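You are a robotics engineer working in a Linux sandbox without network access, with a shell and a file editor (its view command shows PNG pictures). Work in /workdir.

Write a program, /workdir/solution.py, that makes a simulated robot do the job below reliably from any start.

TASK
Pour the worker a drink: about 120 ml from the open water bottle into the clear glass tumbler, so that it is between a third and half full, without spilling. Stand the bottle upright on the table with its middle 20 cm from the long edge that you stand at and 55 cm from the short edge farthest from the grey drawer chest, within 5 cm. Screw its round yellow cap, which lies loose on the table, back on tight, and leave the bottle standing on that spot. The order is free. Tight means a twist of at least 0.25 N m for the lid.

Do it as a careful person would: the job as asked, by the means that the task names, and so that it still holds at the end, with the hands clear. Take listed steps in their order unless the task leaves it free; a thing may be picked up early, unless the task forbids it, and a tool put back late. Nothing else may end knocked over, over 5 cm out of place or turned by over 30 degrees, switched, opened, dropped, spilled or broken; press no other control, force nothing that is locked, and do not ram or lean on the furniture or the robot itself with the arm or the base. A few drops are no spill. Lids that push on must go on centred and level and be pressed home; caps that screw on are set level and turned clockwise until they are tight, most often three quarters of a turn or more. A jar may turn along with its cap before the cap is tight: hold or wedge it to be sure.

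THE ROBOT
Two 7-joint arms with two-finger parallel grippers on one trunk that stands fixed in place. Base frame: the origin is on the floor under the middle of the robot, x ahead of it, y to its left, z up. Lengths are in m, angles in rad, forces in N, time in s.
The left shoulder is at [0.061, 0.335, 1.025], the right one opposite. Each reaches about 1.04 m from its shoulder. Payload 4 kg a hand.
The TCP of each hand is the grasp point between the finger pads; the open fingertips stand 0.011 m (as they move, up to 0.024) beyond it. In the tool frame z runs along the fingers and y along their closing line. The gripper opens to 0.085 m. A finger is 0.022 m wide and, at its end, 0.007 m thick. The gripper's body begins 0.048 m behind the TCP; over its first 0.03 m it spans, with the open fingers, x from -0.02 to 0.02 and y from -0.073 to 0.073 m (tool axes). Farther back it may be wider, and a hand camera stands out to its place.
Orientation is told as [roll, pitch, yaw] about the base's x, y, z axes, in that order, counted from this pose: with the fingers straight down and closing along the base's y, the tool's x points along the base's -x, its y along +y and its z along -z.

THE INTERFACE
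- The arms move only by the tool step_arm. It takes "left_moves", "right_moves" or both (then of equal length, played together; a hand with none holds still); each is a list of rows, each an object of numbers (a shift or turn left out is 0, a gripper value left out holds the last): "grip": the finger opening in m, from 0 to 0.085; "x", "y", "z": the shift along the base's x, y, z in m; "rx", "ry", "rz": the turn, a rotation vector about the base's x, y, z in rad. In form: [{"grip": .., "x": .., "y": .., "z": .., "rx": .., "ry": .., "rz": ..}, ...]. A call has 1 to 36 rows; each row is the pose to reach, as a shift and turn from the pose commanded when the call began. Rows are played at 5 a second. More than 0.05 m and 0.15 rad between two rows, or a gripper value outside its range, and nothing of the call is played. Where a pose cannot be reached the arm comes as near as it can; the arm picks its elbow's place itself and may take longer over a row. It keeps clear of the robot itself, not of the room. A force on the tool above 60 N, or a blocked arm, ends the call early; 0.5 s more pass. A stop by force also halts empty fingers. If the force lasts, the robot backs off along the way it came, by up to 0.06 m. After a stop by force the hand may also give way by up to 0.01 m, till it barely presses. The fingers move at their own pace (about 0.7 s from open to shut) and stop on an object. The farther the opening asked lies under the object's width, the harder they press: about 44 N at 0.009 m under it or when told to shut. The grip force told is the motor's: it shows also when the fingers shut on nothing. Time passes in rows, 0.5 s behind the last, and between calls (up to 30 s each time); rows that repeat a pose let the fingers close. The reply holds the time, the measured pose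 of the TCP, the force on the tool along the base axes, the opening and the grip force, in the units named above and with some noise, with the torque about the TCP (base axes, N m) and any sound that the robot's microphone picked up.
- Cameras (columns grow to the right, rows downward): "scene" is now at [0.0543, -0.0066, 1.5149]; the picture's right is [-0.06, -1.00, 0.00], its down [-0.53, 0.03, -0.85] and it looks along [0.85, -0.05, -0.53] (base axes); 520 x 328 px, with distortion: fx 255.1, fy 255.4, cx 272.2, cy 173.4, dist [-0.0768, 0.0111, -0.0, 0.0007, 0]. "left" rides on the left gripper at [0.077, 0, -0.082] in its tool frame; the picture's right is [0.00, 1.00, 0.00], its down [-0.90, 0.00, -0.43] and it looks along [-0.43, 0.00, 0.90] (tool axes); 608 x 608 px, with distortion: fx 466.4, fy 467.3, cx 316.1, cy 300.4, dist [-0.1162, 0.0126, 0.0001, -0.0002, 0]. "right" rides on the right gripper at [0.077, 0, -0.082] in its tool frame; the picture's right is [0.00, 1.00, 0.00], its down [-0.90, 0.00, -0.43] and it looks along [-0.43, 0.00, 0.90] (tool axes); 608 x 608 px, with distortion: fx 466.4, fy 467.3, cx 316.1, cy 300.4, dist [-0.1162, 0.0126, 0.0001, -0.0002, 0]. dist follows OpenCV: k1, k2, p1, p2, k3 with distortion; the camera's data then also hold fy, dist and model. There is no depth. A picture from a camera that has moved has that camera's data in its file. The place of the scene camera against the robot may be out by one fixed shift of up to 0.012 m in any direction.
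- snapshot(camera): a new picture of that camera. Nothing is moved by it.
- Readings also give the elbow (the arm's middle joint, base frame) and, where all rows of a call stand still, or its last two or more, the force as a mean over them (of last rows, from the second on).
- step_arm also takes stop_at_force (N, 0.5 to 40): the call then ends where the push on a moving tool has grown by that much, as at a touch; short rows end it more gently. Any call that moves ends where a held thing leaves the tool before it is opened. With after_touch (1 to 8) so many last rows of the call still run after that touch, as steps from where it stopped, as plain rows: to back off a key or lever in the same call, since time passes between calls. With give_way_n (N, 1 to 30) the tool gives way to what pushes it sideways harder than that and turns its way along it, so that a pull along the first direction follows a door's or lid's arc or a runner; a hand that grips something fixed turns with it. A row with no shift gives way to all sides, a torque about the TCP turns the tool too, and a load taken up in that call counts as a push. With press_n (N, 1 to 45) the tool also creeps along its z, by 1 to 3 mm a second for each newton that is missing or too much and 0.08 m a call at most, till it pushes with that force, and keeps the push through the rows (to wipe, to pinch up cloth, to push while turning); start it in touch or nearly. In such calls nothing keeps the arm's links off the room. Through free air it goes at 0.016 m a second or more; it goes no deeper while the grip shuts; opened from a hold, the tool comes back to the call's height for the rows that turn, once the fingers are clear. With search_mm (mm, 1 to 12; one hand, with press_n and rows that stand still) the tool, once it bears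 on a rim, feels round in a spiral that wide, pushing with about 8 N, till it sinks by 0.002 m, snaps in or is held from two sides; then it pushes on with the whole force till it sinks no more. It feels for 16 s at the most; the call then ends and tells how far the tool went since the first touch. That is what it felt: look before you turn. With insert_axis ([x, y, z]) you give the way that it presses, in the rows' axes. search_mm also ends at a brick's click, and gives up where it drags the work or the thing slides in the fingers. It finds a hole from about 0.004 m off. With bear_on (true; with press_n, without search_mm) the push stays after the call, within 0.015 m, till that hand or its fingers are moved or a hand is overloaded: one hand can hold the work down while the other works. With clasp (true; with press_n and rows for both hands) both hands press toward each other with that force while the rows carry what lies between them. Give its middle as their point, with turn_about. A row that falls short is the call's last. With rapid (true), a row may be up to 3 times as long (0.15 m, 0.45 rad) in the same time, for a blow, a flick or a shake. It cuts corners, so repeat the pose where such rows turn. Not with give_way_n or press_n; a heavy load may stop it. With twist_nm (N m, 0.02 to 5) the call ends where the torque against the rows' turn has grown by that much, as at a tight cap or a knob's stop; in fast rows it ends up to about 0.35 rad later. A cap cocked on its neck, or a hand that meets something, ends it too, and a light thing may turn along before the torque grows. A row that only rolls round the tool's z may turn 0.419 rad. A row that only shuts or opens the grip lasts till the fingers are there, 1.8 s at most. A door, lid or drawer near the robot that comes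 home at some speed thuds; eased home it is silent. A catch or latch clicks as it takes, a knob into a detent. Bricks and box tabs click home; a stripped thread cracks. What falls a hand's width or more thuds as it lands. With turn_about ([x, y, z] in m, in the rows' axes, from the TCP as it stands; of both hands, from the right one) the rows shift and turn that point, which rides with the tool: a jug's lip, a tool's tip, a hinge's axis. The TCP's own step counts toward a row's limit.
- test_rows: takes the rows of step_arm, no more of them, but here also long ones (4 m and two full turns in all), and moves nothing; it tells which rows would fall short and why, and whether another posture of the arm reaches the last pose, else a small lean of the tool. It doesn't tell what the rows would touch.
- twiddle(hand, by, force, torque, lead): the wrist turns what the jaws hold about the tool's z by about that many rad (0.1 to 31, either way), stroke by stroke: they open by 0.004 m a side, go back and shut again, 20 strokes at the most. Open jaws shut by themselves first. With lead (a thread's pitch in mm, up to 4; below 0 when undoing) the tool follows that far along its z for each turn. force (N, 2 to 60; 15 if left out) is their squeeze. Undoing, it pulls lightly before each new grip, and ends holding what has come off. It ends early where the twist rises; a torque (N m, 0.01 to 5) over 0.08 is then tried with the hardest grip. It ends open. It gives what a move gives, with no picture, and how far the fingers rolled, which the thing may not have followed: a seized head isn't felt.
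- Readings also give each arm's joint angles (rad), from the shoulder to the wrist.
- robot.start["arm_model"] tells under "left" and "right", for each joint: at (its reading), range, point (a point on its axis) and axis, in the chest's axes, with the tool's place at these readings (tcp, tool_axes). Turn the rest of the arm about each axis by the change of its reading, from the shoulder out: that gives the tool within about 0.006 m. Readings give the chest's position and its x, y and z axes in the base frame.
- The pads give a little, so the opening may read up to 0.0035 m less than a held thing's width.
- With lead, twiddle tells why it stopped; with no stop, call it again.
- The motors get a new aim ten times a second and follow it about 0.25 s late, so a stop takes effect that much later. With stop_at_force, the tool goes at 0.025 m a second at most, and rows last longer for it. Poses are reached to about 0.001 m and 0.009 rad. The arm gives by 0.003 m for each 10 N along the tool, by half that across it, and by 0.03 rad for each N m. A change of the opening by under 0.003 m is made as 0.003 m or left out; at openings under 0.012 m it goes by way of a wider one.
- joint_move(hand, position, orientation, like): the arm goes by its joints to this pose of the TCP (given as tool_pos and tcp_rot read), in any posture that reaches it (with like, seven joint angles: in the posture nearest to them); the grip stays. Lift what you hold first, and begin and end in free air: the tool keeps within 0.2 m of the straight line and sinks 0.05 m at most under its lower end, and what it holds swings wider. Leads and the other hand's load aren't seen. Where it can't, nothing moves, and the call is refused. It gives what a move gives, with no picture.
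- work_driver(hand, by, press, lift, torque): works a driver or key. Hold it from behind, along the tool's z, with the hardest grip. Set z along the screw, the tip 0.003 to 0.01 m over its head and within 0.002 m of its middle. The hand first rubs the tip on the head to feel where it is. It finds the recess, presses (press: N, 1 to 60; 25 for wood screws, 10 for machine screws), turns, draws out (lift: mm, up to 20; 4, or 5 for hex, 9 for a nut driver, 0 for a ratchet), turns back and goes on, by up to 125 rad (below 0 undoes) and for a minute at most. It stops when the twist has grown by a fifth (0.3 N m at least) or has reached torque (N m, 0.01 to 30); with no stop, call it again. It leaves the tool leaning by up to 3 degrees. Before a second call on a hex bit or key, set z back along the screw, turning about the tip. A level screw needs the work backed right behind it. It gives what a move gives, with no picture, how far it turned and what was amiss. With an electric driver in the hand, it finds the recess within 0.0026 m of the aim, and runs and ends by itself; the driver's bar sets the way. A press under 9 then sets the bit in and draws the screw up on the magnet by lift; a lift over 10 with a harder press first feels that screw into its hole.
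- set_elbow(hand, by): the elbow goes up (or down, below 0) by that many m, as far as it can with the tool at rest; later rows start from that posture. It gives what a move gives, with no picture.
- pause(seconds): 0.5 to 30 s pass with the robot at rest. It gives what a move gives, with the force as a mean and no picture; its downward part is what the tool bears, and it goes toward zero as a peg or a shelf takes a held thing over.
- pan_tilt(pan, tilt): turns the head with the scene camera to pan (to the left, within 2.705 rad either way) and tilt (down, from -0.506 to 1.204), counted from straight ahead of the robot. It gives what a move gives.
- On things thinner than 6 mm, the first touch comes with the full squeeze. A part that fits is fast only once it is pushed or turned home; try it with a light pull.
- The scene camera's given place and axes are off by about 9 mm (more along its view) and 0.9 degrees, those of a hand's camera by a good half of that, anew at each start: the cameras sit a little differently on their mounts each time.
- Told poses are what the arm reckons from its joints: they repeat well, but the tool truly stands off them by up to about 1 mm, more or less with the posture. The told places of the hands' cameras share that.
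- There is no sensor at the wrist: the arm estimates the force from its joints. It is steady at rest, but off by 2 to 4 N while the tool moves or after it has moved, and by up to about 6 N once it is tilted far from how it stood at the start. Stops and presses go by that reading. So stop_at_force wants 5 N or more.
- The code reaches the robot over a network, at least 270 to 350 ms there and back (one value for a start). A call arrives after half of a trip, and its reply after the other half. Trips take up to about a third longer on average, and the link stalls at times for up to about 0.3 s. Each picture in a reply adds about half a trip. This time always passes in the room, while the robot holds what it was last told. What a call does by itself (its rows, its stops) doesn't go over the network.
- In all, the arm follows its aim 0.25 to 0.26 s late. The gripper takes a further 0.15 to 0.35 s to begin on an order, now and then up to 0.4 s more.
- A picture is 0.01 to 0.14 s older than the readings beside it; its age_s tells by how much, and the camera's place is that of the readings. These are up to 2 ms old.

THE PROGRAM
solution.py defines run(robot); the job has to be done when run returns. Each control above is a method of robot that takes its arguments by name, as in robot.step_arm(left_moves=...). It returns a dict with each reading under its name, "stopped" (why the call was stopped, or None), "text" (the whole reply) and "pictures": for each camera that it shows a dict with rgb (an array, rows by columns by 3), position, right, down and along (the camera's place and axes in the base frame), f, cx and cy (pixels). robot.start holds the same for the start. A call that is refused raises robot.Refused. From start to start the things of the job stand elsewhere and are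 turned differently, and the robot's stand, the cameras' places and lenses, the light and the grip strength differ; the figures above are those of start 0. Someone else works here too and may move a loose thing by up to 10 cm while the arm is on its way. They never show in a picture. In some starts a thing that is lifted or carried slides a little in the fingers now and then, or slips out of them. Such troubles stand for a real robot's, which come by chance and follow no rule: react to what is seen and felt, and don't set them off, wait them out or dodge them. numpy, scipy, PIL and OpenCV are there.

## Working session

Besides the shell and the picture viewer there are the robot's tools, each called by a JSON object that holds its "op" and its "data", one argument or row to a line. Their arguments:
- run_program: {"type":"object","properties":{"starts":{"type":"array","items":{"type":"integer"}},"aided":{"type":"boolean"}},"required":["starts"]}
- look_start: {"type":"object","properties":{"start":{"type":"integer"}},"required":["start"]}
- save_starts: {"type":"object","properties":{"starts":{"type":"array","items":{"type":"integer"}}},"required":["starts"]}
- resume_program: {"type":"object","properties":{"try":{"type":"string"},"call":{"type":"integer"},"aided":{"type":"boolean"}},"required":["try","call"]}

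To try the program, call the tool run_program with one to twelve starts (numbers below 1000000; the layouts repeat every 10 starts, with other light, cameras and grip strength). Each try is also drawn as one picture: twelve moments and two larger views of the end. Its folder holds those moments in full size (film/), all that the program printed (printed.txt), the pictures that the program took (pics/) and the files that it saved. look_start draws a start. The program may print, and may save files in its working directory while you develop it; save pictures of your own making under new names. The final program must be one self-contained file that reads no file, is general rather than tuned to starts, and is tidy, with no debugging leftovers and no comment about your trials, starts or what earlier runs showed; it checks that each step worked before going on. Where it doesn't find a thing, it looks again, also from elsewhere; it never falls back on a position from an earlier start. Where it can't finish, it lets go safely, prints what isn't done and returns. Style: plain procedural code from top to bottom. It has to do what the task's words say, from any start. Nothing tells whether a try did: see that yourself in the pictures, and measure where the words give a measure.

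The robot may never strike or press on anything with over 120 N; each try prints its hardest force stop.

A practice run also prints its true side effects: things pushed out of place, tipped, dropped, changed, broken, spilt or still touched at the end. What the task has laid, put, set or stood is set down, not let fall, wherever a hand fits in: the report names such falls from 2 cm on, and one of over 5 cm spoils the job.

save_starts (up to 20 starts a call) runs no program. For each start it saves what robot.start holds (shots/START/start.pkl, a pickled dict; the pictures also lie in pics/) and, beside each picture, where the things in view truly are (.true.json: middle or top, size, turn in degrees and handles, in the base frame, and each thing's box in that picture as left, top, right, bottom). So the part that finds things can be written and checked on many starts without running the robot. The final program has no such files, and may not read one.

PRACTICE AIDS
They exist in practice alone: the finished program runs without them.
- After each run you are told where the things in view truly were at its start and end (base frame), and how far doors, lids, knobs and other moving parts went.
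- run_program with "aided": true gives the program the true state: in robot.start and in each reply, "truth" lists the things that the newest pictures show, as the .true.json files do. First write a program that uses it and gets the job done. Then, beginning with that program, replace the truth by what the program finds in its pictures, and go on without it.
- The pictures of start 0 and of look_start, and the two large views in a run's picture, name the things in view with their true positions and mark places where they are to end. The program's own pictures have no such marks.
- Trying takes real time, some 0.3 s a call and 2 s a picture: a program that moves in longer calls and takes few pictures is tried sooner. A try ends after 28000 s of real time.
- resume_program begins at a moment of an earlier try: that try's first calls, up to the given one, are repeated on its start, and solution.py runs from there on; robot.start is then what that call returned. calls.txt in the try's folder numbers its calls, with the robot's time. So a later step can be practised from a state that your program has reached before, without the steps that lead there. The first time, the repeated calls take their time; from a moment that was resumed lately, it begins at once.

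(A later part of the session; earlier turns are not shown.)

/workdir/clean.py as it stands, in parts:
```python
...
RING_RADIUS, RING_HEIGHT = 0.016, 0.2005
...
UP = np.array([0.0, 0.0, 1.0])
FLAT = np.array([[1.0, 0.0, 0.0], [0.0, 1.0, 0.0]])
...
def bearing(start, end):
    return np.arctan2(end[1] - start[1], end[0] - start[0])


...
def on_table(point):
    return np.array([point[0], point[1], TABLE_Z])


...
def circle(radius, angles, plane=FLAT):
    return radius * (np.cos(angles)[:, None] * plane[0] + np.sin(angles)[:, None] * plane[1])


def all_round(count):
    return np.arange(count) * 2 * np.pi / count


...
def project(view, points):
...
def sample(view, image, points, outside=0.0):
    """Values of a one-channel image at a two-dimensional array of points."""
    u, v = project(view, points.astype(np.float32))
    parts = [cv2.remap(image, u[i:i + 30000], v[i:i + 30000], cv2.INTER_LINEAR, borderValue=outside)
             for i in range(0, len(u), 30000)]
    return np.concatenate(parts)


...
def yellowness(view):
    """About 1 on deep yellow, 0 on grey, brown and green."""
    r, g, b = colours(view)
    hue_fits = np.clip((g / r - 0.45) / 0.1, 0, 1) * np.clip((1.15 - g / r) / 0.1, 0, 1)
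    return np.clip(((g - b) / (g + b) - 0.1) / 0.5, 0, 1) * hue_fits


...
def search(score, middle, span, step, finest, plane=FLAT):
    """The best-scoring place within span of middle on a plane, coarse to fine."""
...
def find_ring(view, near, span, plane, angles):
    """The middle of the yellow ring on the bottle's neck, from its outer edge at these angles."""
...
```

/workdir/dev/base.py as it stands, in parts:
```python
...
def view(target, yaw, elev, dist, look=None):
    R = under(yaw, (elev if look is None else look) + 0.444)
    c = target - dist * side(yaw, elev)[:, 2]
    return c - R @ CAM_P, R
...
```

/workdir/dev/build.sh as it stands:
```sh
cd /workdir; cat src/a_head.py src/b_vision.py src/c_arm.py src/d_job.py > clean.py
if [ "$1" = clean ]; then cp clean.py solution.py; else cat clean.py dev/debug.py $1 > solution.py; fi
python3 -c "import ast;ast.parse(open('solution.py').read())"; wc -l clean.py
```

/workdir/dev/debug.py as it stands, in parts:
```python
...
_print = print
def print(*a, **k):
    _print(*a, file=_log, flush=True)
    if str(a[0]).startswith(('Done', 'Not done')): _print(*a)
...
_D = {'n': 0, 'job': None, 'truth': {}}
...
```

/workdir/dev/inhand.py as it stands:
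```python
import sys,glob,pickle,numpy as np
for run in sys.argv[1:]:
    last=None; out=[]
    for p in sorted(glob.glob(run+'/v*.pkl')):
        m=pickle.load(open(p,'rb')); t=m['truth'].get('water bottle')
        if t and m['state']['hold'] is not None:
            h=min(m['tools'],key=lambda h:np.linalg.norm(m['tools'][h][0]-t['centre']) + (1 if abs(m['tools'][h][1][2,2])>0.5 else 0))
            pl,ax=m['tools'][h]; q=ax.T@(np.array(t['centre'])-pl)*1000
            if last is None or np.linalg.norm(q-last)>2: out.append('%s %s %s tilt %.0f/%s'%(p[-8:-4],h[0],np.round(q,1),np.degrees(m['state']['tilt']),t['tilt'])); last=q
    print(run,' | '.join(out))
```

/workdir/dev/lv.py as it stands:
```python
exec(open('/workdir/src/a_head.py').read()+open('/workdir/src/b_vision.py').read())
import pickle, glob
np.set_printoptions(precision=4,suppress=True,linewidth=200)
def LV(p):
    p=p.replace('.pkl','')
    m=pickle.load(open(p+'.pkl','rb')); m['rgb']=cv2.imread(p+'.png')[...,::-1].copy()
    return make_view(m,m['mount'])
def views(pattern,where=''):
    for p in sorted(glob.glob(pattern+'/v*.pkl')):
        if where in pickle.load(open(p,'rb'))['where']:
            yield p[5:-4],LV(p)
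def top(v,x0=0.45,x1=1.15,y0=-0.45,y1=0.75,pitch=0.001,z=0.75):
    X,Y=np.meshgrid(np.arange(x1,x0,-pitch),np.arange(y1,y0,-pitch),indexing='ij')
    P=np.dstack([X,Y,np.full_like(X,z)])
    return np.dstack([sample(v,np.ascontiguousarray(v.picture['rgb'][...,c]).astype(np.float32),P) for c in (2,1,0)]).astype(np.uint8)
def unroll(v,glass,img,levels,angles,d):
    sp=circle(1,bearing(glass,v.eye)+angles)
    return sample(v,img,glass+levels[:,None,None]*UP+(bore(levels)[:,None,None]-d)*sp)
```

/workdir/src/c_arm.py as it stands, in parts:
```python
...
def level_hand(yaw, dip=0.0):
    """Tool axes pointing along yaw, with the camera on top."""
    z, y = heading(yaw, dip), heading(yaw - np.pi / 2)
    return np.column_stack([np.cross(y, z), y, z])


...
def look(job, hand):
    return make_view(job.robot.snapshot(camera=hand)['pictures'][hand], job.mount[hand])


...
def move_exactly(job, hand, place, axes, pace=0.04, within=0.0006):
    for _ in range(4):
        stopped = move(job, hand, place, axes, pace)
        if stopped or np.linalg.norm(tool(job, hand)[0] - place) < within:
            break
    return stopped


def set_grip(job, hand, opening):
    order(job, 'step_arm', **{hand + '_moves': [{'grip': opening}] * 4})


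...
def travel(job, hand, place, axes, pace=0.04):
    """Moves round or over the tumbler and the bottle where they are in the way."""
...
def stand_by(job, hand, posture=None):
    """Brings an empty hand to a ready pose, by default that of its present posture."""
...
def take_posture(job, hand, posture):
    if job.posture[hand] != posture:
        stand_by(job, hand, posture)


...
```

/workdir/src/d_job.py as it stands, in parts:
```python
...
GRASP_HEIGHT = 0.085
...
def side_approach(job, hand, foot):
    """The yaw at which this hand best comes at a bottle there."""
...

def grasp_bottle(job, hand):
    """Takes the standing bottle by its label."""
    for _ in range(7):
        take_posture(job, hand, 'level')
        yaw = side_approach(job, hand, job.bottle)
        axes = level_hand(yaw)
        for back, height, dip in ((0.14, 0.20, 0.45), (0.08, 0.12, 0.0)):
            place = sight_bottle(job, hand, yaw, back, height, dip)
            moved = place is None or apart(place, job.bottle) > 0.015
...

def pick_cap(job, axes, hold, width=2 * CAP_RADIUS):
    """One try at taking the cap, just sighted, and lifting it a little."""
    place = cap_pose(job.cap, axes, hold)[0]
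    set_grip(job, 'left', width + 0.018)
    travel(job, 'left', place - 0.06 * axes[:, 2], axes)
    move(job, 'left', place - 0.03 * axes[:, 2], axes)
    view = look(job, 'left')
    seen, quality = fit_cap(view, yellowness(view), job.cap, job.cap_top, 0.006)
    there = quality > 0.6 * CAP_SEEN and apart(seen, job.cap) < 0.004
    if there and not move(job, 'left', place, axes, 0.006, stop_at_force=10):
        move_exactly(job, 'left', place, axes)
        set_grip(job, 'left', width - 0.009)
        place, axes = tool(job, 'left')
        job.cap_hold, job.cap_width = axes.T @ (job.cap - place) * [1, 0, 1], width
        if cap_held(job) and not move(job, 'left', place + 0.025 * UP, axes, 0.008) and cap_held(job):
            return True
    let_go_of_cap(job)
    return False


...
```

View /workdir/runs/013_start2/film.png

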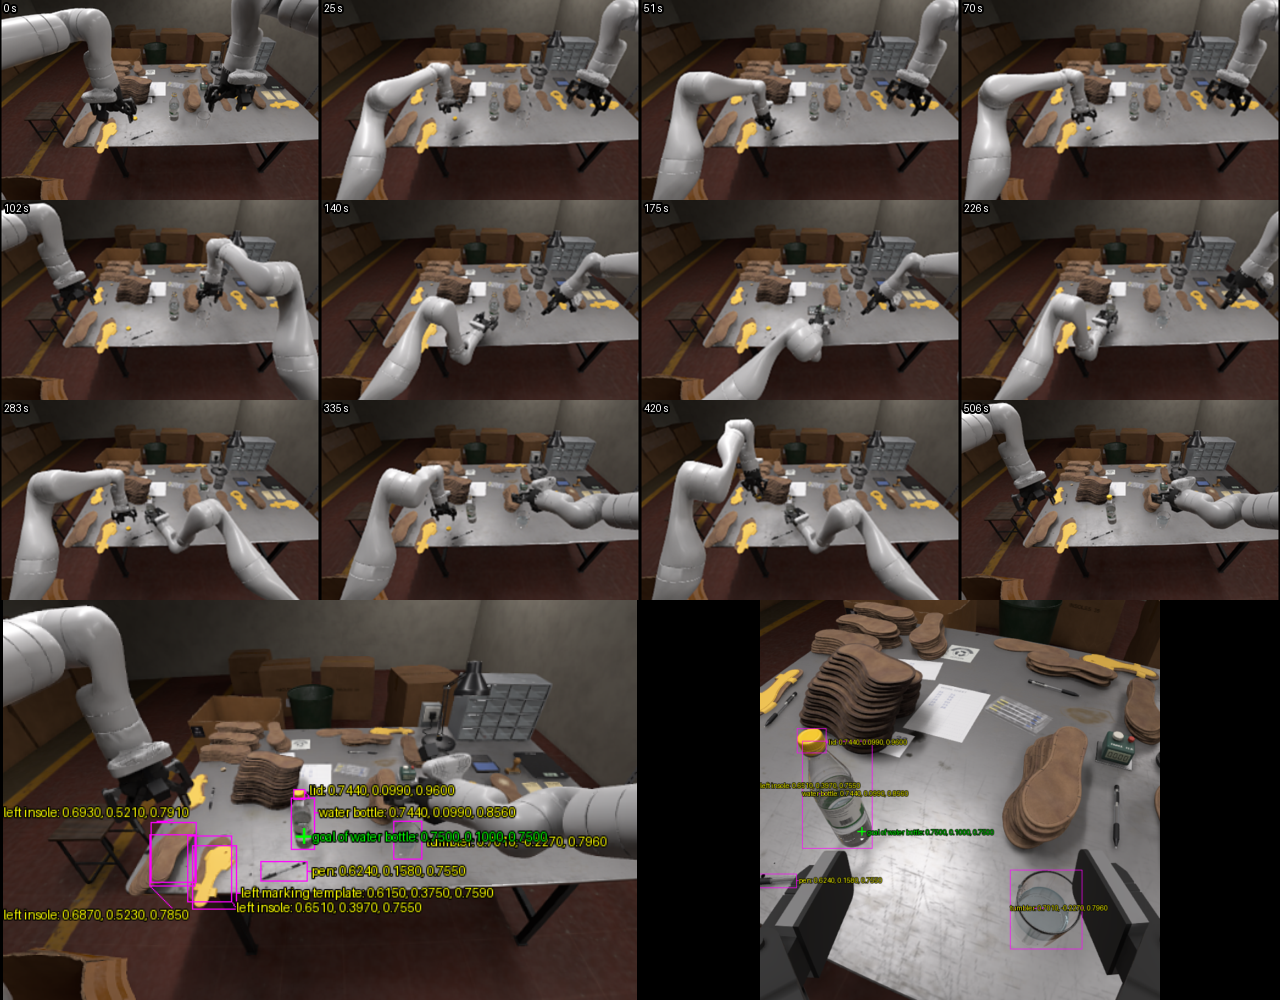

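```bash
cd /workdir; for r in 010_start0 011_start1 011_start2 012_start1 012_start2; do echo; echo == $r; grep -E "grasp_bottle/set_grip|pick_cap/set_grip" runs/$r/log.txt | sed -E 's/^ *([0-9.]+) (.) .*\/([a-z_]+)\/set_grip.* o([0-9.]+) g([0-9.]+) q\[[^]]*\](.{0,6}).*/\2\3 \4@\5\6/; s/grasp_bottle/B/; s/pick_cap/C/' | tr '\n' ' ' | tr -s ' '| cut -c1-900; done; echo; grep -n "grip" runs/013_start2/calls.txt | tail -22 | cut -c1-200; ls runs/00[2-8]*/printed.txt; grep -il "crack" runs/*/*.txt
```

```text
== 010_start0

== 011_start1

== 011_start2

== 012_start1
lC 0.0504@0.2 lC 0.0313@20.3 lB 0.0644@0.0 lB 0.0590@7.2 lB 0.0576@13.5 lB 0.0569@16.7 lB 0.0562@23.4 rB 0.0641@0.0 rB 0.0583@4.9 rB 0.0569@11.1 rB 0.0554@15.1 rB 0.0544@22.6 lC 0.0504@0.0 lC 0.0317@20.5 

== 012_start2
lC 0.0504@0.1 lC 0.0312@41.5 lB 0.0640@0.0 lB 0.0584@12.5 lB 0.0552@22.1 rB 0.0643@0.0 rB 0.0588@0.1 STOP rB 0.0545@15.4 rB 0.0528@26.7 lC 0.0500@0.1 lC 0.0316@42.5 

runs/003_start0/printed.txt
runs/004_start0/printed.txt
runs/005_start0/printed.txt
runs/006_start0/printed.txt
runs/007_start0/printed.txt
runs/008_start0/printed.txt
runs/013_start2/log.txtgrep: runs/010_start0/log.txt: No such file or directory
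grep: runs/011_start1/log.txt: No such file or directory
grep: runs/011_start2/log.txt: No such file or directory
```

```bash
cd /workdir; python3 dev/s.py runs/013_start2 55 70 | cut -c1-330; awk '$1>250 && $1<385 && $2=="r"' runs/013_start2/log.txt | sed -E 's/q\[[^]]*\]//; s/cap_bottle\///' | cut -c1-130
```

```text
v055 l look_from_three_sides   = caps [[0.6793,0.2504,0.7565]]
v056 l look_from_three_sides   = caps [[0.6792,0.25 ,0.7565]] = triangulate [0.6791 0.2501 0.7566] = calibrate [0.679 0.2502 0.7565] ('mount',[-0.879 ,-0.4775,0.0813,0.2092,0.0417,0.2012]) = hollowness -0.0599 = hollowness -0.1366 = hollowness -0.0376
 # sight_cap True cap [0.679 0.2502 0.7565] top [0. 0. 1.] hold None
v057 l pick_cap  (l,[0.68,0.25,0.756],0,-88.0)
 # pick_cap True cap [0.679 0.2502 0.7565] top [0. 0. 1.] hold [-0.0001 0. 0.0198]
v058 l cap_in_fingers  (l,[0.68,0.25,0.782],0,-88.0) = cap_in_fingers [-0.0009 0.0013 0.0198] 1.20s
v059 l cap_in_fingers  (l,[0.68,0.25,1.02],0,-88.0) = cap_in_fingers [-0.0015 -0.0001 0.0198] 1.27s
 # lift_cap False cap [0.679 0.2502 0.7565] top [0.008 0.006 1. ] hold [-0.0001 0. 0.0198]
v060 l look_from_three_sides   = caps [[0.6788,0.2489,0.7565]]
v061 l look_from_three_sides   = caps [[0.6791,0.249 ,0.7565]]
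v062 l look_from_three_sides   = caps [[0.679 ,0.2491,0.7565]] = triangulate [0.679 0.2489 0.7565] = calibrate [0.6788 0.249 0.7565] ('mount',[-0.8462,-0.4782,0.0905,0.2165,-0.0043,0.1876]) = hollowness -0.0640 = hollowness -0.1493 = hollowness -0.0500
 # sight_cap True cap [0.6788 0.249 0.7565] top [0. 0. 1.] hold None
v063 r sight_bottle  (w,[0.754,0.1,0.856],0,-164.0) = bottle ([0.7558,0.1034],0.9047)
v064 r sight_bottle  (w,[0.754,0.1,0.856],0,-164.0) = bottle ([0.7588,0.1029],1.4884)
  378.3 r grasp_bottle/set_grip p[0.7604,0.1046,0.8354] F[-1.5,-1.1,-1.1] T0.25 o0.0555 g8.2 STOP stopped in row 4 (right hand): the held thing left the tool; the commanded pose is now the measured one ['heard: crack','stopped in row 4 (right hand): the held th
v065 r grasp_bottle  (w,[0.754,0.102,0.857],0,-163.0) = label_top (-0.0004,0.2874)
v066 l look_from_three_sides   = caps [[0.6788,0.249 ,0.7565]]
v067 l look_from_three_sides   = caps [[0.679 ,0.249 ,0.7565]]
v068 l look_from_three_sides   = caps [[0.6791,0.249 ,0.7565]] = triangulate [0.6789 0.249 0.7565] = calibrate [0.6788 0.249 0.7565] ('mount',[-0.8361,-0.4749,0.0844,0.2231,-0.0192,0.1723]) = hollowness -0.0748 = hollowness -0.1461 = hollowness -0.0329
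 # sight_cap True cap [0.6788 0.249 0.7565] top [0. 0. 1.] hold None
v069 l pick_cap  (l,[0.68,0.249,0.756],0,-88.0)
 # pick_cap True cap [0.6788 0.249 0.7565] top [0. 0. 1.] hold [ 0. -0. 0.0204]
v070 l cap_in_fingers  (l,[0.681,0.248,0.781],0,-88.0) = cap_in_fingers [-0.0003 0.0009 0.0204] 1.25s
   251.7 r grasp_bottle/move  p[0.7056, 0.0688, 0.8354] F[-1.5, -0.4, -1.0] T0.16 o0.0853 g0.0   
   255.4 r grasp_bottle/move  p[0.7606, 0.1035, 0.8341] F[-0.3, -0.2, -2.8] T0.13 o0.0853 g0.0   
   257.4 r grasp_bottle/set_grip  p[0.7616, 0.1035, 0.8343] F[-0.4, 0.9, -2.2] T-0.04 o0.0643 g0.2   
   259.8 r grasp_bottle/set_grip  p[0.7608, 0.1033, 0.8348] F[-0.6, 1.6, -1.0] T-0.17 o0.0584 g6.5  STOP stopped in row 4 (right h
   261.6 r grasp_bottle/set_grip  p[0.7607, 0.1032, 0.8351] F[0.1, 1.9, -0.4] T-0.15 o0.0548 g15.4   
   263.5 r grasp_bottle/set_grip  p[0.7605, 0.1032, 0.8352] F[-0.8, 1.2, -1.0] T-0.12 o0.0524 g22.9   
   327.3 r release_bottle/set_grip  p[0.7606, 0.1032, 0.8352] F[-0.2, -0.3, -1.2] T0.04 o0.0680 g0.0   
   329.3 r release_bottle/set_grip  p[0.7605, 0.1033, 0.8352] F[-0.2, -0.3, -1.3] T0.05 o0.0853 g0.1   
   331.4 r release_bottle/move  p[0.6965, 0.0637, 0.8356] F[-0.3, 0.6, -2.2] T0.16 o0.0853 g0.1   
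   335.0 r stand_by/travel/move  p[0.5798, -0.1605, 1.0996] F[-0.4, 0.0, -1.4] T0.21 o0.0853 g0.1   
   363.7 r grasp_bottle/sight_bottle/travel/move  p[0.6392, 0.0287, 0.9496] F[-0.6, -1.0, -1.4] T0.44 o0.0853 g0.1   
   366.4 r grasp_bottle/sight_bottle/travel/move  p[0.6876, 0.0623, 0.8706] F[-1.3, -0.7, -0.4] T0.32 o0.0853 g0.2   
   368.2 r grasp_bottle/move  p[0.7066, 0.0694, 0.8345] F[-1.5, -0.7, -1.2] T0.35 o0.0853 g0.0   
   371.9 r grasp_bottle/move  p[0.7607, 0.1048, 0.8352] F[-1.1, -1.4, -2.7] T0.4 o0.0853 g0.0   
   374.0 r grasp_bottle/set_grip  p[0.7606, 0.1047, 0.8353] F[-2.0, -1.7, -1.5] T0.28 o0.0640 g0.0   
   376.0 r grasp_bottle/set_grip  p[0.7607, 0.1045, 0.8355] F[-1.6, -1.5, -0.7] T0.22 o0.0568 g2.1   
   378.3 r grasp_bottle/set_grip  p[0.7604, 0.1046, 0.8354] F[-1.5, -1.1, -1.1] T0.25 o0.0555 g8.2  STOP stopped in row 4 (right h
   379.9 r grasp_bottle/set_grip  p[0.7603, 0.1046, 0.8356] F[-1.5, -1.0, -1.1] T0.23 o0.0516 g17.6   
```

```bash
cd /workdir; cat > dev/e6.py <<'E'

def mkjob(robot):
    chest = np.array([0, 0, 1.0248])
    return SimpleNamespace(
        robot=robot, readings=robot.start,
        shoulder={'left': np.array([0.061, 0.335, 1.025]), 'right': np.array([0.061, -0.335, 1.025])},
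        posture={'left': 'hanging', 'right': 'hanging'},
        mount={'left': np.zeros(6), 'right': np.zeros(6)}, sightings={'left': [], 'right': []}, overview={},
        front=None, inward=None, corner=None, glass=None, bottle=None, cap=None, cap_top=UP, capping_spot=None,
        carrier=None, hold=None, label_line=0.0, tilt=0.0, poured=0.0, cap_hold=None, cap_width=None, cap_seen=None)
def truth(name):
    return on_table(_D['truth'][name]['centre'])
def run(robot):
    job = mkjob(robot)
    for t in robot.start['truth']: _D['truth'][t['name']] = t
    _print(_D['truth']['water bottle'])
    job.bottle, job.glass = truth('water bottle'), truth('tumbler')
    stand_by(job, 'right'); take_posture(job, 'left', 'level')
    yaw = side_approach(job, 'left', job.bottle); axes = level_hand(yaw)
    travel(job, 'left', job.bottle + GRASP_HEIGHT * UP - 0.07 * axes[:, 2], axes)
    def trial(d, cmds, limit):
        look(job, 'left'); b = truth('water bottle')
        move_exactly(job, 'left', b + GRASP_HEIGHT * UP + d * axes[:, 2], axes, 0.015)
        out = []
        for c in cmds:
            set_grip(job, 'left', c); r = job.readings
            out.append('%.0f:%.1f@%.1f%s%s' % (c * 1000, r['left_opening'] * 1000, r['left_grip_force'], 'S' if r['stopped'] else '', 'CRACK' if 'crack' in r['text'] else ''))
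            if r['left_grip_force'] > limit: break
        _print(d, ' '.join(out))
        set_grip(job, 'left', 0.07)
    for d in (-0.009, -0.006, -0.003, 0, 0.003):
        trial(d, (0.063, 0.059, 0.056, 0.053), 14)
    trial(-0.004, (0.064, 0.058), 14)
    trial(-0.004, (0.063, 0.060, 0.057, 0.054, 0.051, 0.048, 0.045, 0.04), 100)
    trial(-0.004, (0.063, 0.059, 0.056), 14)
    trial(0.008, (0.064, 0.056, 0.052, 0.049), 100)
E
sh dev/build.sh dev/e6.py
```

```text
1304 clean.py
```

{"op": "run_program", "data": {
  "starts": [2,1],
  "aided": true
}}

```text
start 2: the program ran to its end; ended at 141 s after 81 calls; force stops 0; side effects: bottle broken; picture: runs/014_start2/film.png
truly, at the start (base frame, m): water bottle middle [0.771, -0.048, 0.856], turned -174.0 degrees; tumbler middle [0.701, -0.227, 0.796], turned -118.0 degrees; table marking spot top [0.8, 0.23, 0.75], turned -90.0 degrees; pen middle [0.624, 0.158, 0.755], turned -63.0 degrees; left marking template middle [0.615, 0.375, 0.759], turned -5.0 degrees
truly, at the end (base frame, m): water bottle middle [0.782, -0.048, 0.856], turned -164.0 degrees; tumbler middle [0.701, -0.227, 0.796], turned -118.0 degrees; marked left insole middle [0.934, -0.176, 0.768], turned -178.0 degrees; marked left insole middle [0.932, -0.196, 0.805], turned -179.0 degrees; marked left insole middle [0.941, -0.191, 0.793], turned -179.0 degrees; marked left insole middle [0.939, -0.203, 0.818], turned 177.0 degrees; marked left insole middle [0.946, -0.193, 0.799], turned -180.0 degrees; marked left insole middle [0.95, -0.169, 0.756], turned -176.0 degrees; marked left insole middle [0.949, -0.183, 0.775], turned -179.0 degrees; marked left insole middle [0.949, -0.175, 0.761],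 turned -173.0 degrees; marked left insole middle [0.95, -0.187, 0.787], turned -177.0 degrees; marked left insole middle [0.955, -0.181, 0.781], turned -177.0 degrees; marked left insole middle [0.945, -0.201, 0.812], turned 177.0 degrees; marked left insole middle [0.945, -0.206, 0.824], turned 176.0 degrees; paper slip middle [0.975, 0.14, 0.751], its own corners [[0.938, 0.165, 0.75], [0.938, 0.115, 0.75], [1.012, 0.115, 0.75], [1.012, 0.165, 0.75]], 100% lying open; pen middle [0.94, -0.33, 0.755], turned 2.0 degrees
{'name': 'water bottle', 'centre': [0.771, -0.048, 0.856], 'size': [0.064, 0.064, 0.213], 'yaw': -174.0, 'tilt': 0, 'foot_top_z': [0.75, 0.963]}
-0.009 63:63.6@0.6 59:61.6@0.0S 56:58.4@11.1 53:56.4@20.7
-0.006 63:63.3@0.3 59:59.6@5.4 56:57.6@12.0 53:56.4@20.1
-0.003 63:63.3@0.4 59:60.8@0.3S 56:57.6@11.4 53:56.0@19.5
0 63:62.8@0.1 59:60.0@4.3 56:57.6@10.3 53:56.0@19.0
0.003 63:62.8@0.1 59:60.0@3.7 56:57.6@10.8 53:56.0@18.9
-0.004 64:64.8@0.0 58:60.0@1.5S
-0.004 63:62.8@0.0 60:60.4@1.7 57:59.6@0.1S 54:55.2@13.4 51:54.0@19.1 48:52.0@25.5CRACK 45:50.0@27.6 40:48.4@34.9
-0.004 63:62.8@0.0 59:58.8@0.0 56:56.0@0.7
0.008 64:64.0@0.1 56:56.0@0.0 52:52.8@3.2 49:50.8@10.4

start 1: the program ran to its end; ended at 143 s after 80 calls; force stops 0; side effects: none; picture: runs/014_start1/film.png
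truly, at the start (base frame, m): water bottle middle [0.715, 0.009, 0.856], turned 100.0 degrees; tumbler middle [0.655, -0.247, 0.796], turned 76.0 degrees; table marking spot top [0.75, 0.23, 0.75], turned -90.0 degrees
truly, at the end (base frame, m): water bottle middle [0.721, 0.009, 0.856], turned 105.0 degrees; tumbler middle [0.655, -0.247, 0.796], turned 76.0 degrees; marked left insole middle [0.884, -0.177, 0.768], turned -178.0 degrees; paper slip middle [0.925, 0.14, 0.751], its own corners [[0.888, 0.165, 0.75], [0.888, 0.115, 0.75], [0.962, 0.115, 0.75], [0.962, 0.165, 0.75]], 100% lying open; marked left insole middle [0.882, -0.196, 0.805], turned -179.0 degrees; marked left insole middle [0.9, -0.17, 0.756], turned -176.0 degrees; marked left insole middle [0.891, -0.191, 0.793], turned -179.0 degrees; marked left insole middle [0.899, -0.175, 0.761], turned -173.0 degrees; marked left insole middle [0.899, -0.183, 0.775], turned -179.0 degrees; marked left insole middle [0.905, -0.181, 0.781], turned -177.0 degrees; marked left insole middle [0.896, -0.193, 0.799], turned -180.0 degrees; marked left insole middle [0.9, -0.187, 0.787], turned -177.0 degrees; marked left insole middle [0.889, -0.203, 0.818], turned 177.0 degrees; marked left insole middle [0.895, -0.201, 0.812], turned 177.0 degrees; marked left insole middle [0.895, -0.206, 0.824], turned 176.0 degrees; wedge insole middle [0.926, 0.268, 0.79], turned -100.0 degrees
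{'name': 'water bottle', 'centre': [0.715, 0.009, 0.856], 'size': [0.064, 0.064, 0.213], 'yaw': 100.0, 'tilt': 0, 'foot_top_z': [0.75, 0.963]}
-0.009 63:63.7@0.4 59:61.2@3.8 56:59.0@7.6 53:58.0@11.9
-0.006 63:63.4@0.1 59:60.8@3.9 56:59.0@8.7 53:58.0@12.3
-0.003 63:63.7@0.0 59:61.2@2.6 56:59.0@7.6 53:57.6@12.1
0 63:63.7@0.1 59:60.8@2.5 56:59.0@7.6 53:57.6@11.6
0.003 63:63.7@0.5 59:60.8@2.5 56:58.7@7.6 53:57.6@11.6
-0.004 64:64.4@0.1 58:60.5@4.2
-0.004 63:63.4@0.1 60:61.2@2.1 57:59.8@5.7 54:58.3@9.6 51:56.9@15.6 48:55.4@22.9 45:55.4@22.9 40:55.4@23.1
-0.004 63:63.4@0.0 59:60.8@2.9 56:58.7@7.8
0.008 64:64.4@0.1 56:58.7@5.7 52:56.9@13.1 49:56.2@15.6
```

```bash
cd /workdir; python3 dev/s.py runs/013_start1 69 76 | cut -c1-260;  python3 dev/s.py runs/013_start2 71 76 | cut -c1-260; cat > dev/ringfit.py <<'E'
exec(open('/workdir/dev/lv.py').read())
import sys
tiles=[]
for n,v in views(sys.argv[1],'sight_neck'):
    t=v.picture['truth']['water bottle']; near=on_table(t['centre'])+RING_HEIGHT*UP
    arc = bearing(near, v.eye) + np.linspace(-1.3, 1.3, 41)
    p,q=find_ring(v,near,0.012,FLAT,arc); y=yellowness(v)
    u,w=project(v,p); u,w=int(u),int(w); R=100;S=2
    rgb=cv2.copyMakeBorder(v.picture['rgb'],R,R,R,R,0)[w:w+2*R,u:u+2*R,::-1]
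    yy=cv2.copyMakeBorder((y*255).astype(np.uint8),R,R,R,R,0)[w:w+2*R,u:u+2*R]
    a=cv2.resize(rgb,None,fx=S,fy=S); b=cv2.cvtColor(cv2.resize(yy,None,fx=S,fy=S),cv2.COLOR_GRAY2BGR)
    for U,W in zip(*project(v,p-0.0015*UP+circle(RING_RADIUS,arc))):
        for im in (a,b): cv2.circle(im,(int((U-u+R+.5)*S),int((W-w+R+.5)*S)),1,(255,0,0),-1)
    tiles.append(np.vstack([a,b])); print(n,(p-near)*1000,q)
cv2.imwrite('pics/m.png',np.hstack(tiles[:4]))
E
python3 dev/ringfit.py 'runs/013*'
```

```text
v069 l cap_in_fingers  (l,[0.678,0.26,1.02],0,-99.0) = cap_in_fingers [-0.001 -0.0004 0.0198] 1.24s
 # lift_cap True cap [0.685 0.2626 0.7565] top [0.002 0.004 1. ] hold [-0. -0. 0.0198]
v070 r bottle_secure  (w,[0.702,0.091,0.881],0,136.0) = label_top (0.0004,0.2985)
v071 r bottle_secure  (w,[0.683,0.262,0.882],0,145.0) = label_top (-0.0005,0.2994)
v072 l sight_neck  (w,[0.683,0.262,0.857],0,145.0) = ring ([0.6832,0.2641,0.9505],0.5993)
v073 l sight_neck  (w,[0.683,0.262,0.857],0,145.0) = ring ([0.6821,0.2637,0.9505],0.6072) = calibrate [0.6832 0.2637 0.9505] ('mount',[ 4.054 ,-0.3622,0.4966,-0.2639,4.1475,0.9224])
v074 l cap_in_fingers  (l,[0.682,0.265,0.991],0,-100.0) = cap_in_fingers [-0.0004 -0.0007 0.0198] 1.69s
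  476.9 l cap_bottle/seat_cap {'press_n': 6,'search_mm': 3} p[0.6825,0.2616,0.9828] F[-0.5,0.1,0.2] T-0.16 o0.0313 g19.4 STOP stopped in row 12 (left hand): it sank and bears again,or is held from two sides; the commanded pose is now the measured one ['the lef
  508.0 l cap_bottle/tighten_cap {'by': 8.0} p[0.6827,0.2634,0.9804] F[-0.1,-0.2,-0.2] T-0.16 o0.0472 g0.0 STOP the twist at the wrist rose to the torque asked for ['fingers rolled: 4.538','strokes: 4','stopped: the twist at the wrist rose to the torque asked 
v075 r bottle_secure  (w,[0.683,0.262,0.881],1,147.0) = label_top (0.0005,0.3093)
v076 r bottle_secure  (w,[0.7,0.091,0.878],1,139.0) = label_top (-0.0064,0.2942)

v071 l cap_in_fingers  (l,[0.68,0.251,1.019],0,-87.0) = cap_in_fingers [-0.0004 0.0007 0.0204] 1.22s
 # lift_cap True cap [0.6788 0.249 0.7565] top [-0.007 -0. 1. ] hold [ 0. -0. 0.0204]
v072 r bottle_secure  (w,[0.754,0.102,0.882],0,-163.0) = label_top (5.1004e-09,0.2909)
v073 r bottle_secure  (w,[0.675,0.248,0.881],0,-152.0) = label_top (-0.0004,0.2915)
v074 l sight_neck  (w,[0.675,0.249,0.857],0,-152.0) = ring ([0.6715,0.2512,0.9505],0.6670)
v075 l sight_neck  (w,[0.675,0.249,0.857],0,-152.0) = ring ([0.6718,0.2506,0.9505],0.5880) = calibrate [0.6715 0.2507 0.9505] ('mount',[-0.8672,-0.4891,0.2296,0.1939,0.1119,0.1632])
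v076 l cap_in_fingers  (l,[0.673,0.251,0.99],0,-87.0) = cap_in_fingers [-0.0008 0.0009 0.0204] 2.49s = seat_cap True 36.65s
  475.8 l cap_bottle/tighten_cap {'by': 8.0} p[0.6736,0.2495,0.9803] F[-1.5,-3.2,0.9] T0.15 o0.0472 g0.1 STOP the twist at the wrist rose to the torque asked for ['fingers rolled: 4.538','strokes: 4','stopped: the twist at the wrist rose to the torque asked fo
013_start1/v072 [0.25  2.125 0.   ] 0.5895051956176758
013_start1/v073 [-0.875  1.625  0.   ] 0.6024037599563599
013_start2/v074 [-3.5625  2.25    0.    ] 0.6654930114746094
013_start2/v075 [-3.1875  1.625   0.    ] 0.5819950699806213
```

View /workdir/pics/m.png

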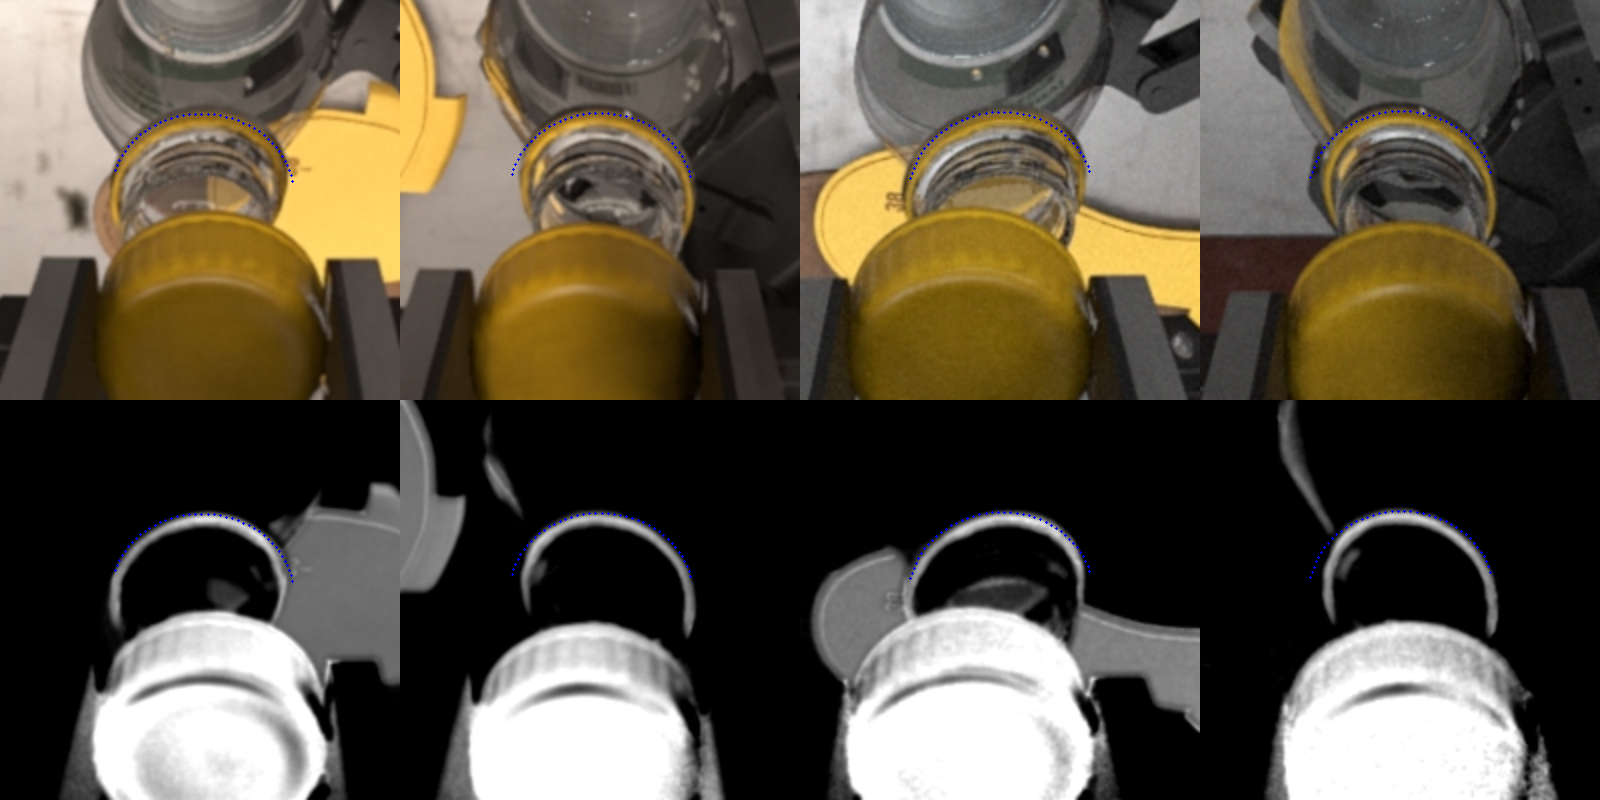

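```bash
cd /workdir; cat > dev/ringsize.py <<'E'
exec(open('/workdir/dev/lv.py').read())
from scipy.optimize import minimize
for run in ('013_start1','013_start2'):
    V=[v for n,v in views('runs/'+run,'sight_neck')]; Y=[cv2.GaussianBlur(yellowness(v),(0,0),1.5) for v in V]
    t=V[0].picture['truth']['water bottle']; near=on_table(t['centre'])+RING_HEIGHT*UP
    def f(u):
        s=0
        for v,y in zip(V,Y):
            arc=bearing(near,v.eye)+np.linspace(-1.8,1.8,61); c=near+u[:3]/1000
            on,a,b=(sample(v,y,(c+circle(u[3]/1000+d,arc))[None]) for d in (0,-0.002,0.002))
            s+=(on-np.maximum(a,b)).mean()
        return -s/2
    best=min((minimize(f,np.array([x,y,0,14.]),method='Nelder-Mead',options=dict(initial_simplex=np.array([x,y,0,14.])+np.vstack([np.zeros(4),np.eye(4)]))) for x in (-3,-1,1) for y in (0,1.5)),key=lambda r:r.fun)
    print(run,best.x,best.fun)
E
python3 dev/ringsize.py; cat > dev/ringpour.py <<'E'
exec(open('/workdir/dev/lv.py').read())
tiles=[]
for run in ('013_start1','013_start2'):
    V=[(n,v) for n,v in views('runs/'+run,'pour_once') if v.picture['state']['tilt']>1.2]
    for n,v in (V[0],V[-1]):
        s=v.picture['state']; place,axes=v.picture['tools']['left']; e=place+axes@(s['hold']+[RING_HEIGHT,0,0])
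        p,q=find_ring(v,e,0.025,axes.T[1:],all_round(32)); y=yellowness(v)
        u,w=project(v,p); u,w=int(u),int(w); R=66;S=3
        rgb=cv2.copyMakeBorder(v.picture['rgb'],R,R,R,R,0)[w:w+2*R,u:u+2*R,::-1]
        yy=cv2.copyMakeBorder((y*255).astype(np.uint8),R,R,R,R,0)[w:w+2*R,u:u+2*R]
        a=cv2.resize(rgb,None,fx=S,fy=S); b=cv2.cvtColor(cv2.resize(yy,None,fx=S,fy=S),cv2.COLOR_GRAY2BGR)
        for U,W in zip(*project(v,p+circle(0.0138,all_round(32),axes.T[1:]))):
            for im in (a,b): cv2.circle(im,(int((U-u+R+.5)*S),int((W-w+R+.5)*S)),1,(255,0,0),-1)
        tiles.append(np.vstack([a,b])); print(n,axes.T@(p-e)*1000,q)
cv2.imwrite('pics/m.png',np.hstack(tiles))
E
python3 dev/ringpour.py
```

```text
013_start1 [ 0.2807  0.9879 -0.1022 14.4232] -0.33938372135162354
013_start2 [-3.0252  1.8479  0.5868 15.3354] -0.2685069441795349
013_start1/v025 [ 0.      0.     -6.1875] 0.15167023241519928
013_start1/v041 [ 0.    -0.875 -6.625] 0.24703428149223328
013_start2/v025 [ 0.     -0.125   5.9375] 0.169276624917984
013_start2/v045 [0.     0.5625 5.6875] 0.2483988106250763
```

View /workdir/pics/m.png

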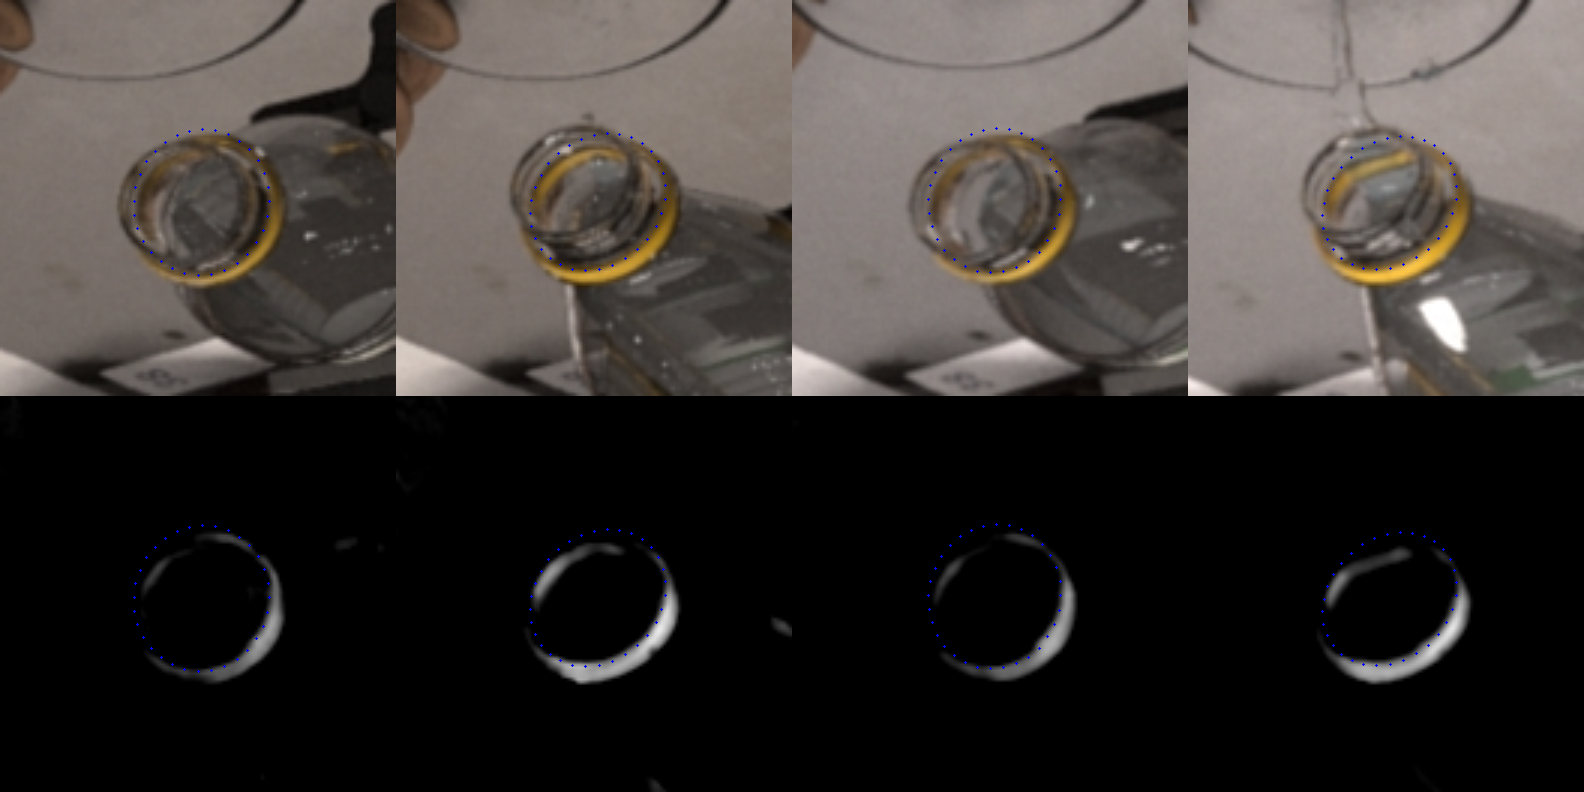

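```bash
cd /workdir; cat > dev/ringsize.py <<'E'
exec(open('/workdir/dev/lv.py').read())
import sys
def ring2(view, yellow, near, span, plane, angles, R, H=0.0015):
    axis = np.cross(plane[0], plane[1])
    sight = near - view.eye
    away = (circle(1, angles, plane) @ sight > 0) == (axis @ sight < 0)
    edge = np.where(away, H, -H)[:, None] * axis
    gaps = 0.0002 + np.array([1, 2]) * np.linalg.norm(sight) / view.picture['f']
    def score(places):
        steps=[sample(view, yellow, places + edge + circle(R - g, angles, plane))-sample(view, yellow, places + edge + circle(R + g, angles, plane)) for g in gaps]
        return np.tanh(np.clip(steps,0,1)/0.25).mean(axis=(0,2))
    return search(score, near, span, 0.001, 0.0001, plane)
for n,v in views('runs/013*','sight_neck'):
    t=v.picture['truth']['water bottle']; near=on_table(t['centre'])+RING_HEIGHT*UP; y=yellowness(v)
    arc=bearing(near,v.eye)+np.linspace(-1.8,1.8,61)
    print(n,' '.join('%.1f:%s %.2f'%(R*1000,np.round((p-near)[:2]*1000,1),q) for R in (0.014,0.0145,0.015,0.0155,0.016) for p,q in [ring2(v,y,near,0.008,FLAT,arc,R)]))
for run in ('013_start1','013_start2'):
    V=[(n,v) for n,v in views('runs/'+run,'pour_once') if v.picture['state']['tilt']>1.2]
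    for n,v in (V[0],V[5],V[-1]):
        s=v.picture['state']; place,axes=v.picture['tools']['left']; e=place+axes@(s['hold']+[RING_HEIGHT,0,0]); y=yellowness(v)
        print(n,' '.join('%.1f:%s %.2f'%(R*1000,np.round((axes.T@(p-e))[1:]*1000,1),q) for R in (0.014,0.0145,0.015,0.0155,0.016) for p,q in [ring2(v,y,e,0.02,axes.T[1:],all_round(32),R)]))
E
python3 dev/ringsize.py; python3 dev/inhand.py runs/013_start1 runs/013_start2 | cut -c1-150 | head -30
```

```text
013_start1/v072 14.0:[ 0.1 -0.4] 0.74 14.5:[0.4 0.3] 0.75 15.0:[0.8 1.1] 0.82 15.5:[0.6 1.8] 0.82 16.0:[0.6 2.4] 0.76
013_start1/v073 14.0:[1.4 1.3] 0.80 14.5:[0.7 1. ] 0.82 15.0:[0.  0.9] 0.84 15.5:[-0.7  1.1] 0.83 16.0:[-1.3  1.3] 0.77
013_start2/v074 14.0:[-3.7 -0.1] 0.75 14.5:[-3.3  0.4] 0.77 15.0:[-3.2  1.2] 0.78 15.5:[-3.1  1.8] 0.77 16.0:[-3.1  2.4] 0.76
013_start2/v075 14.0:[-1.1  0.9] 0.85 14.5:[-1.7  0.7] 0.86 15.0:[-2.3  0.7] 0.84 15.5:[-3.   0.8] 0.80 16.0:[-3.6  1.1] 0.73
013_start1/v025 14.0:[-1.9 -8.2] 0.52 14.5:[-2.1 -7.7] 0.48 15.0:[-1.4 -6.9] 0.42 15.5:[-0.7 -6.4] 0.38 16.0:[ 0.2 -6.2] 0.35
013_start1/v030 14.0:[-2.8 -8.3] 0.62 14.5:[-2.8 -7.8] 0.59 15.0:[-2.4 -7.4] 0.50 15.5:[-1.4 -6.6] 0.45 16.0:[-0.6 -6.5] 0.41
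013_start1/v041 14.0:[-3.3 -7.8] 0.63 14.5:[-3.2 -7.5] 0.61 15.0:[-2.8 -7.2] 0.54 15.5:[-2.  -6.5] 0.46 16.0:[-1.  -6.2] 0.41
013_start2/v025 14.0:[-2.2  4.2] 0.52 14.5:[-2.2  4.4] 0.49 15.0:[-1.7  5.3] 0.42 15.5:[-0.9  5.8] 0.37 16.0:[0.1 6. ] 0.35
013_start2/v030 14.0:[-2.1  4.4] 0.60 14.5:[-1.9  4.7] 0.56 15.0:[-1.3  5.5] 0.45 15.5:[-0.4  6.1] 0.41 16.0:[0.3 6.4] 0.37
013_start2/v045 14.0:[-1.9  4.4] 0.55 14.5:[-1.7  4.6] 0.54 15.0:[-1.5  5.2] 0.48 15.5:[-0.6  5.9] 0.45 16.0:[0.1 5.9] 0.41
runs/013_start1 v012 l [21.2 -0.1 -2.1] tilt 0/0 | v013 l [-0.6 -0.7 -2.9] tilt 0/0 | v016 l [21.4 -0.1 -1.6] tilt 0/0 | v020 l [17.7 -0.6 -2.9] tilt 
runs/013_start2 v016 l [21.5 -1.3  2. ] tilt 0/0 | v022 l [20.   0.1  2.1] tilt 57/57 | v053 r [21.8 -1.2 -8.2] tilt 0/0
```

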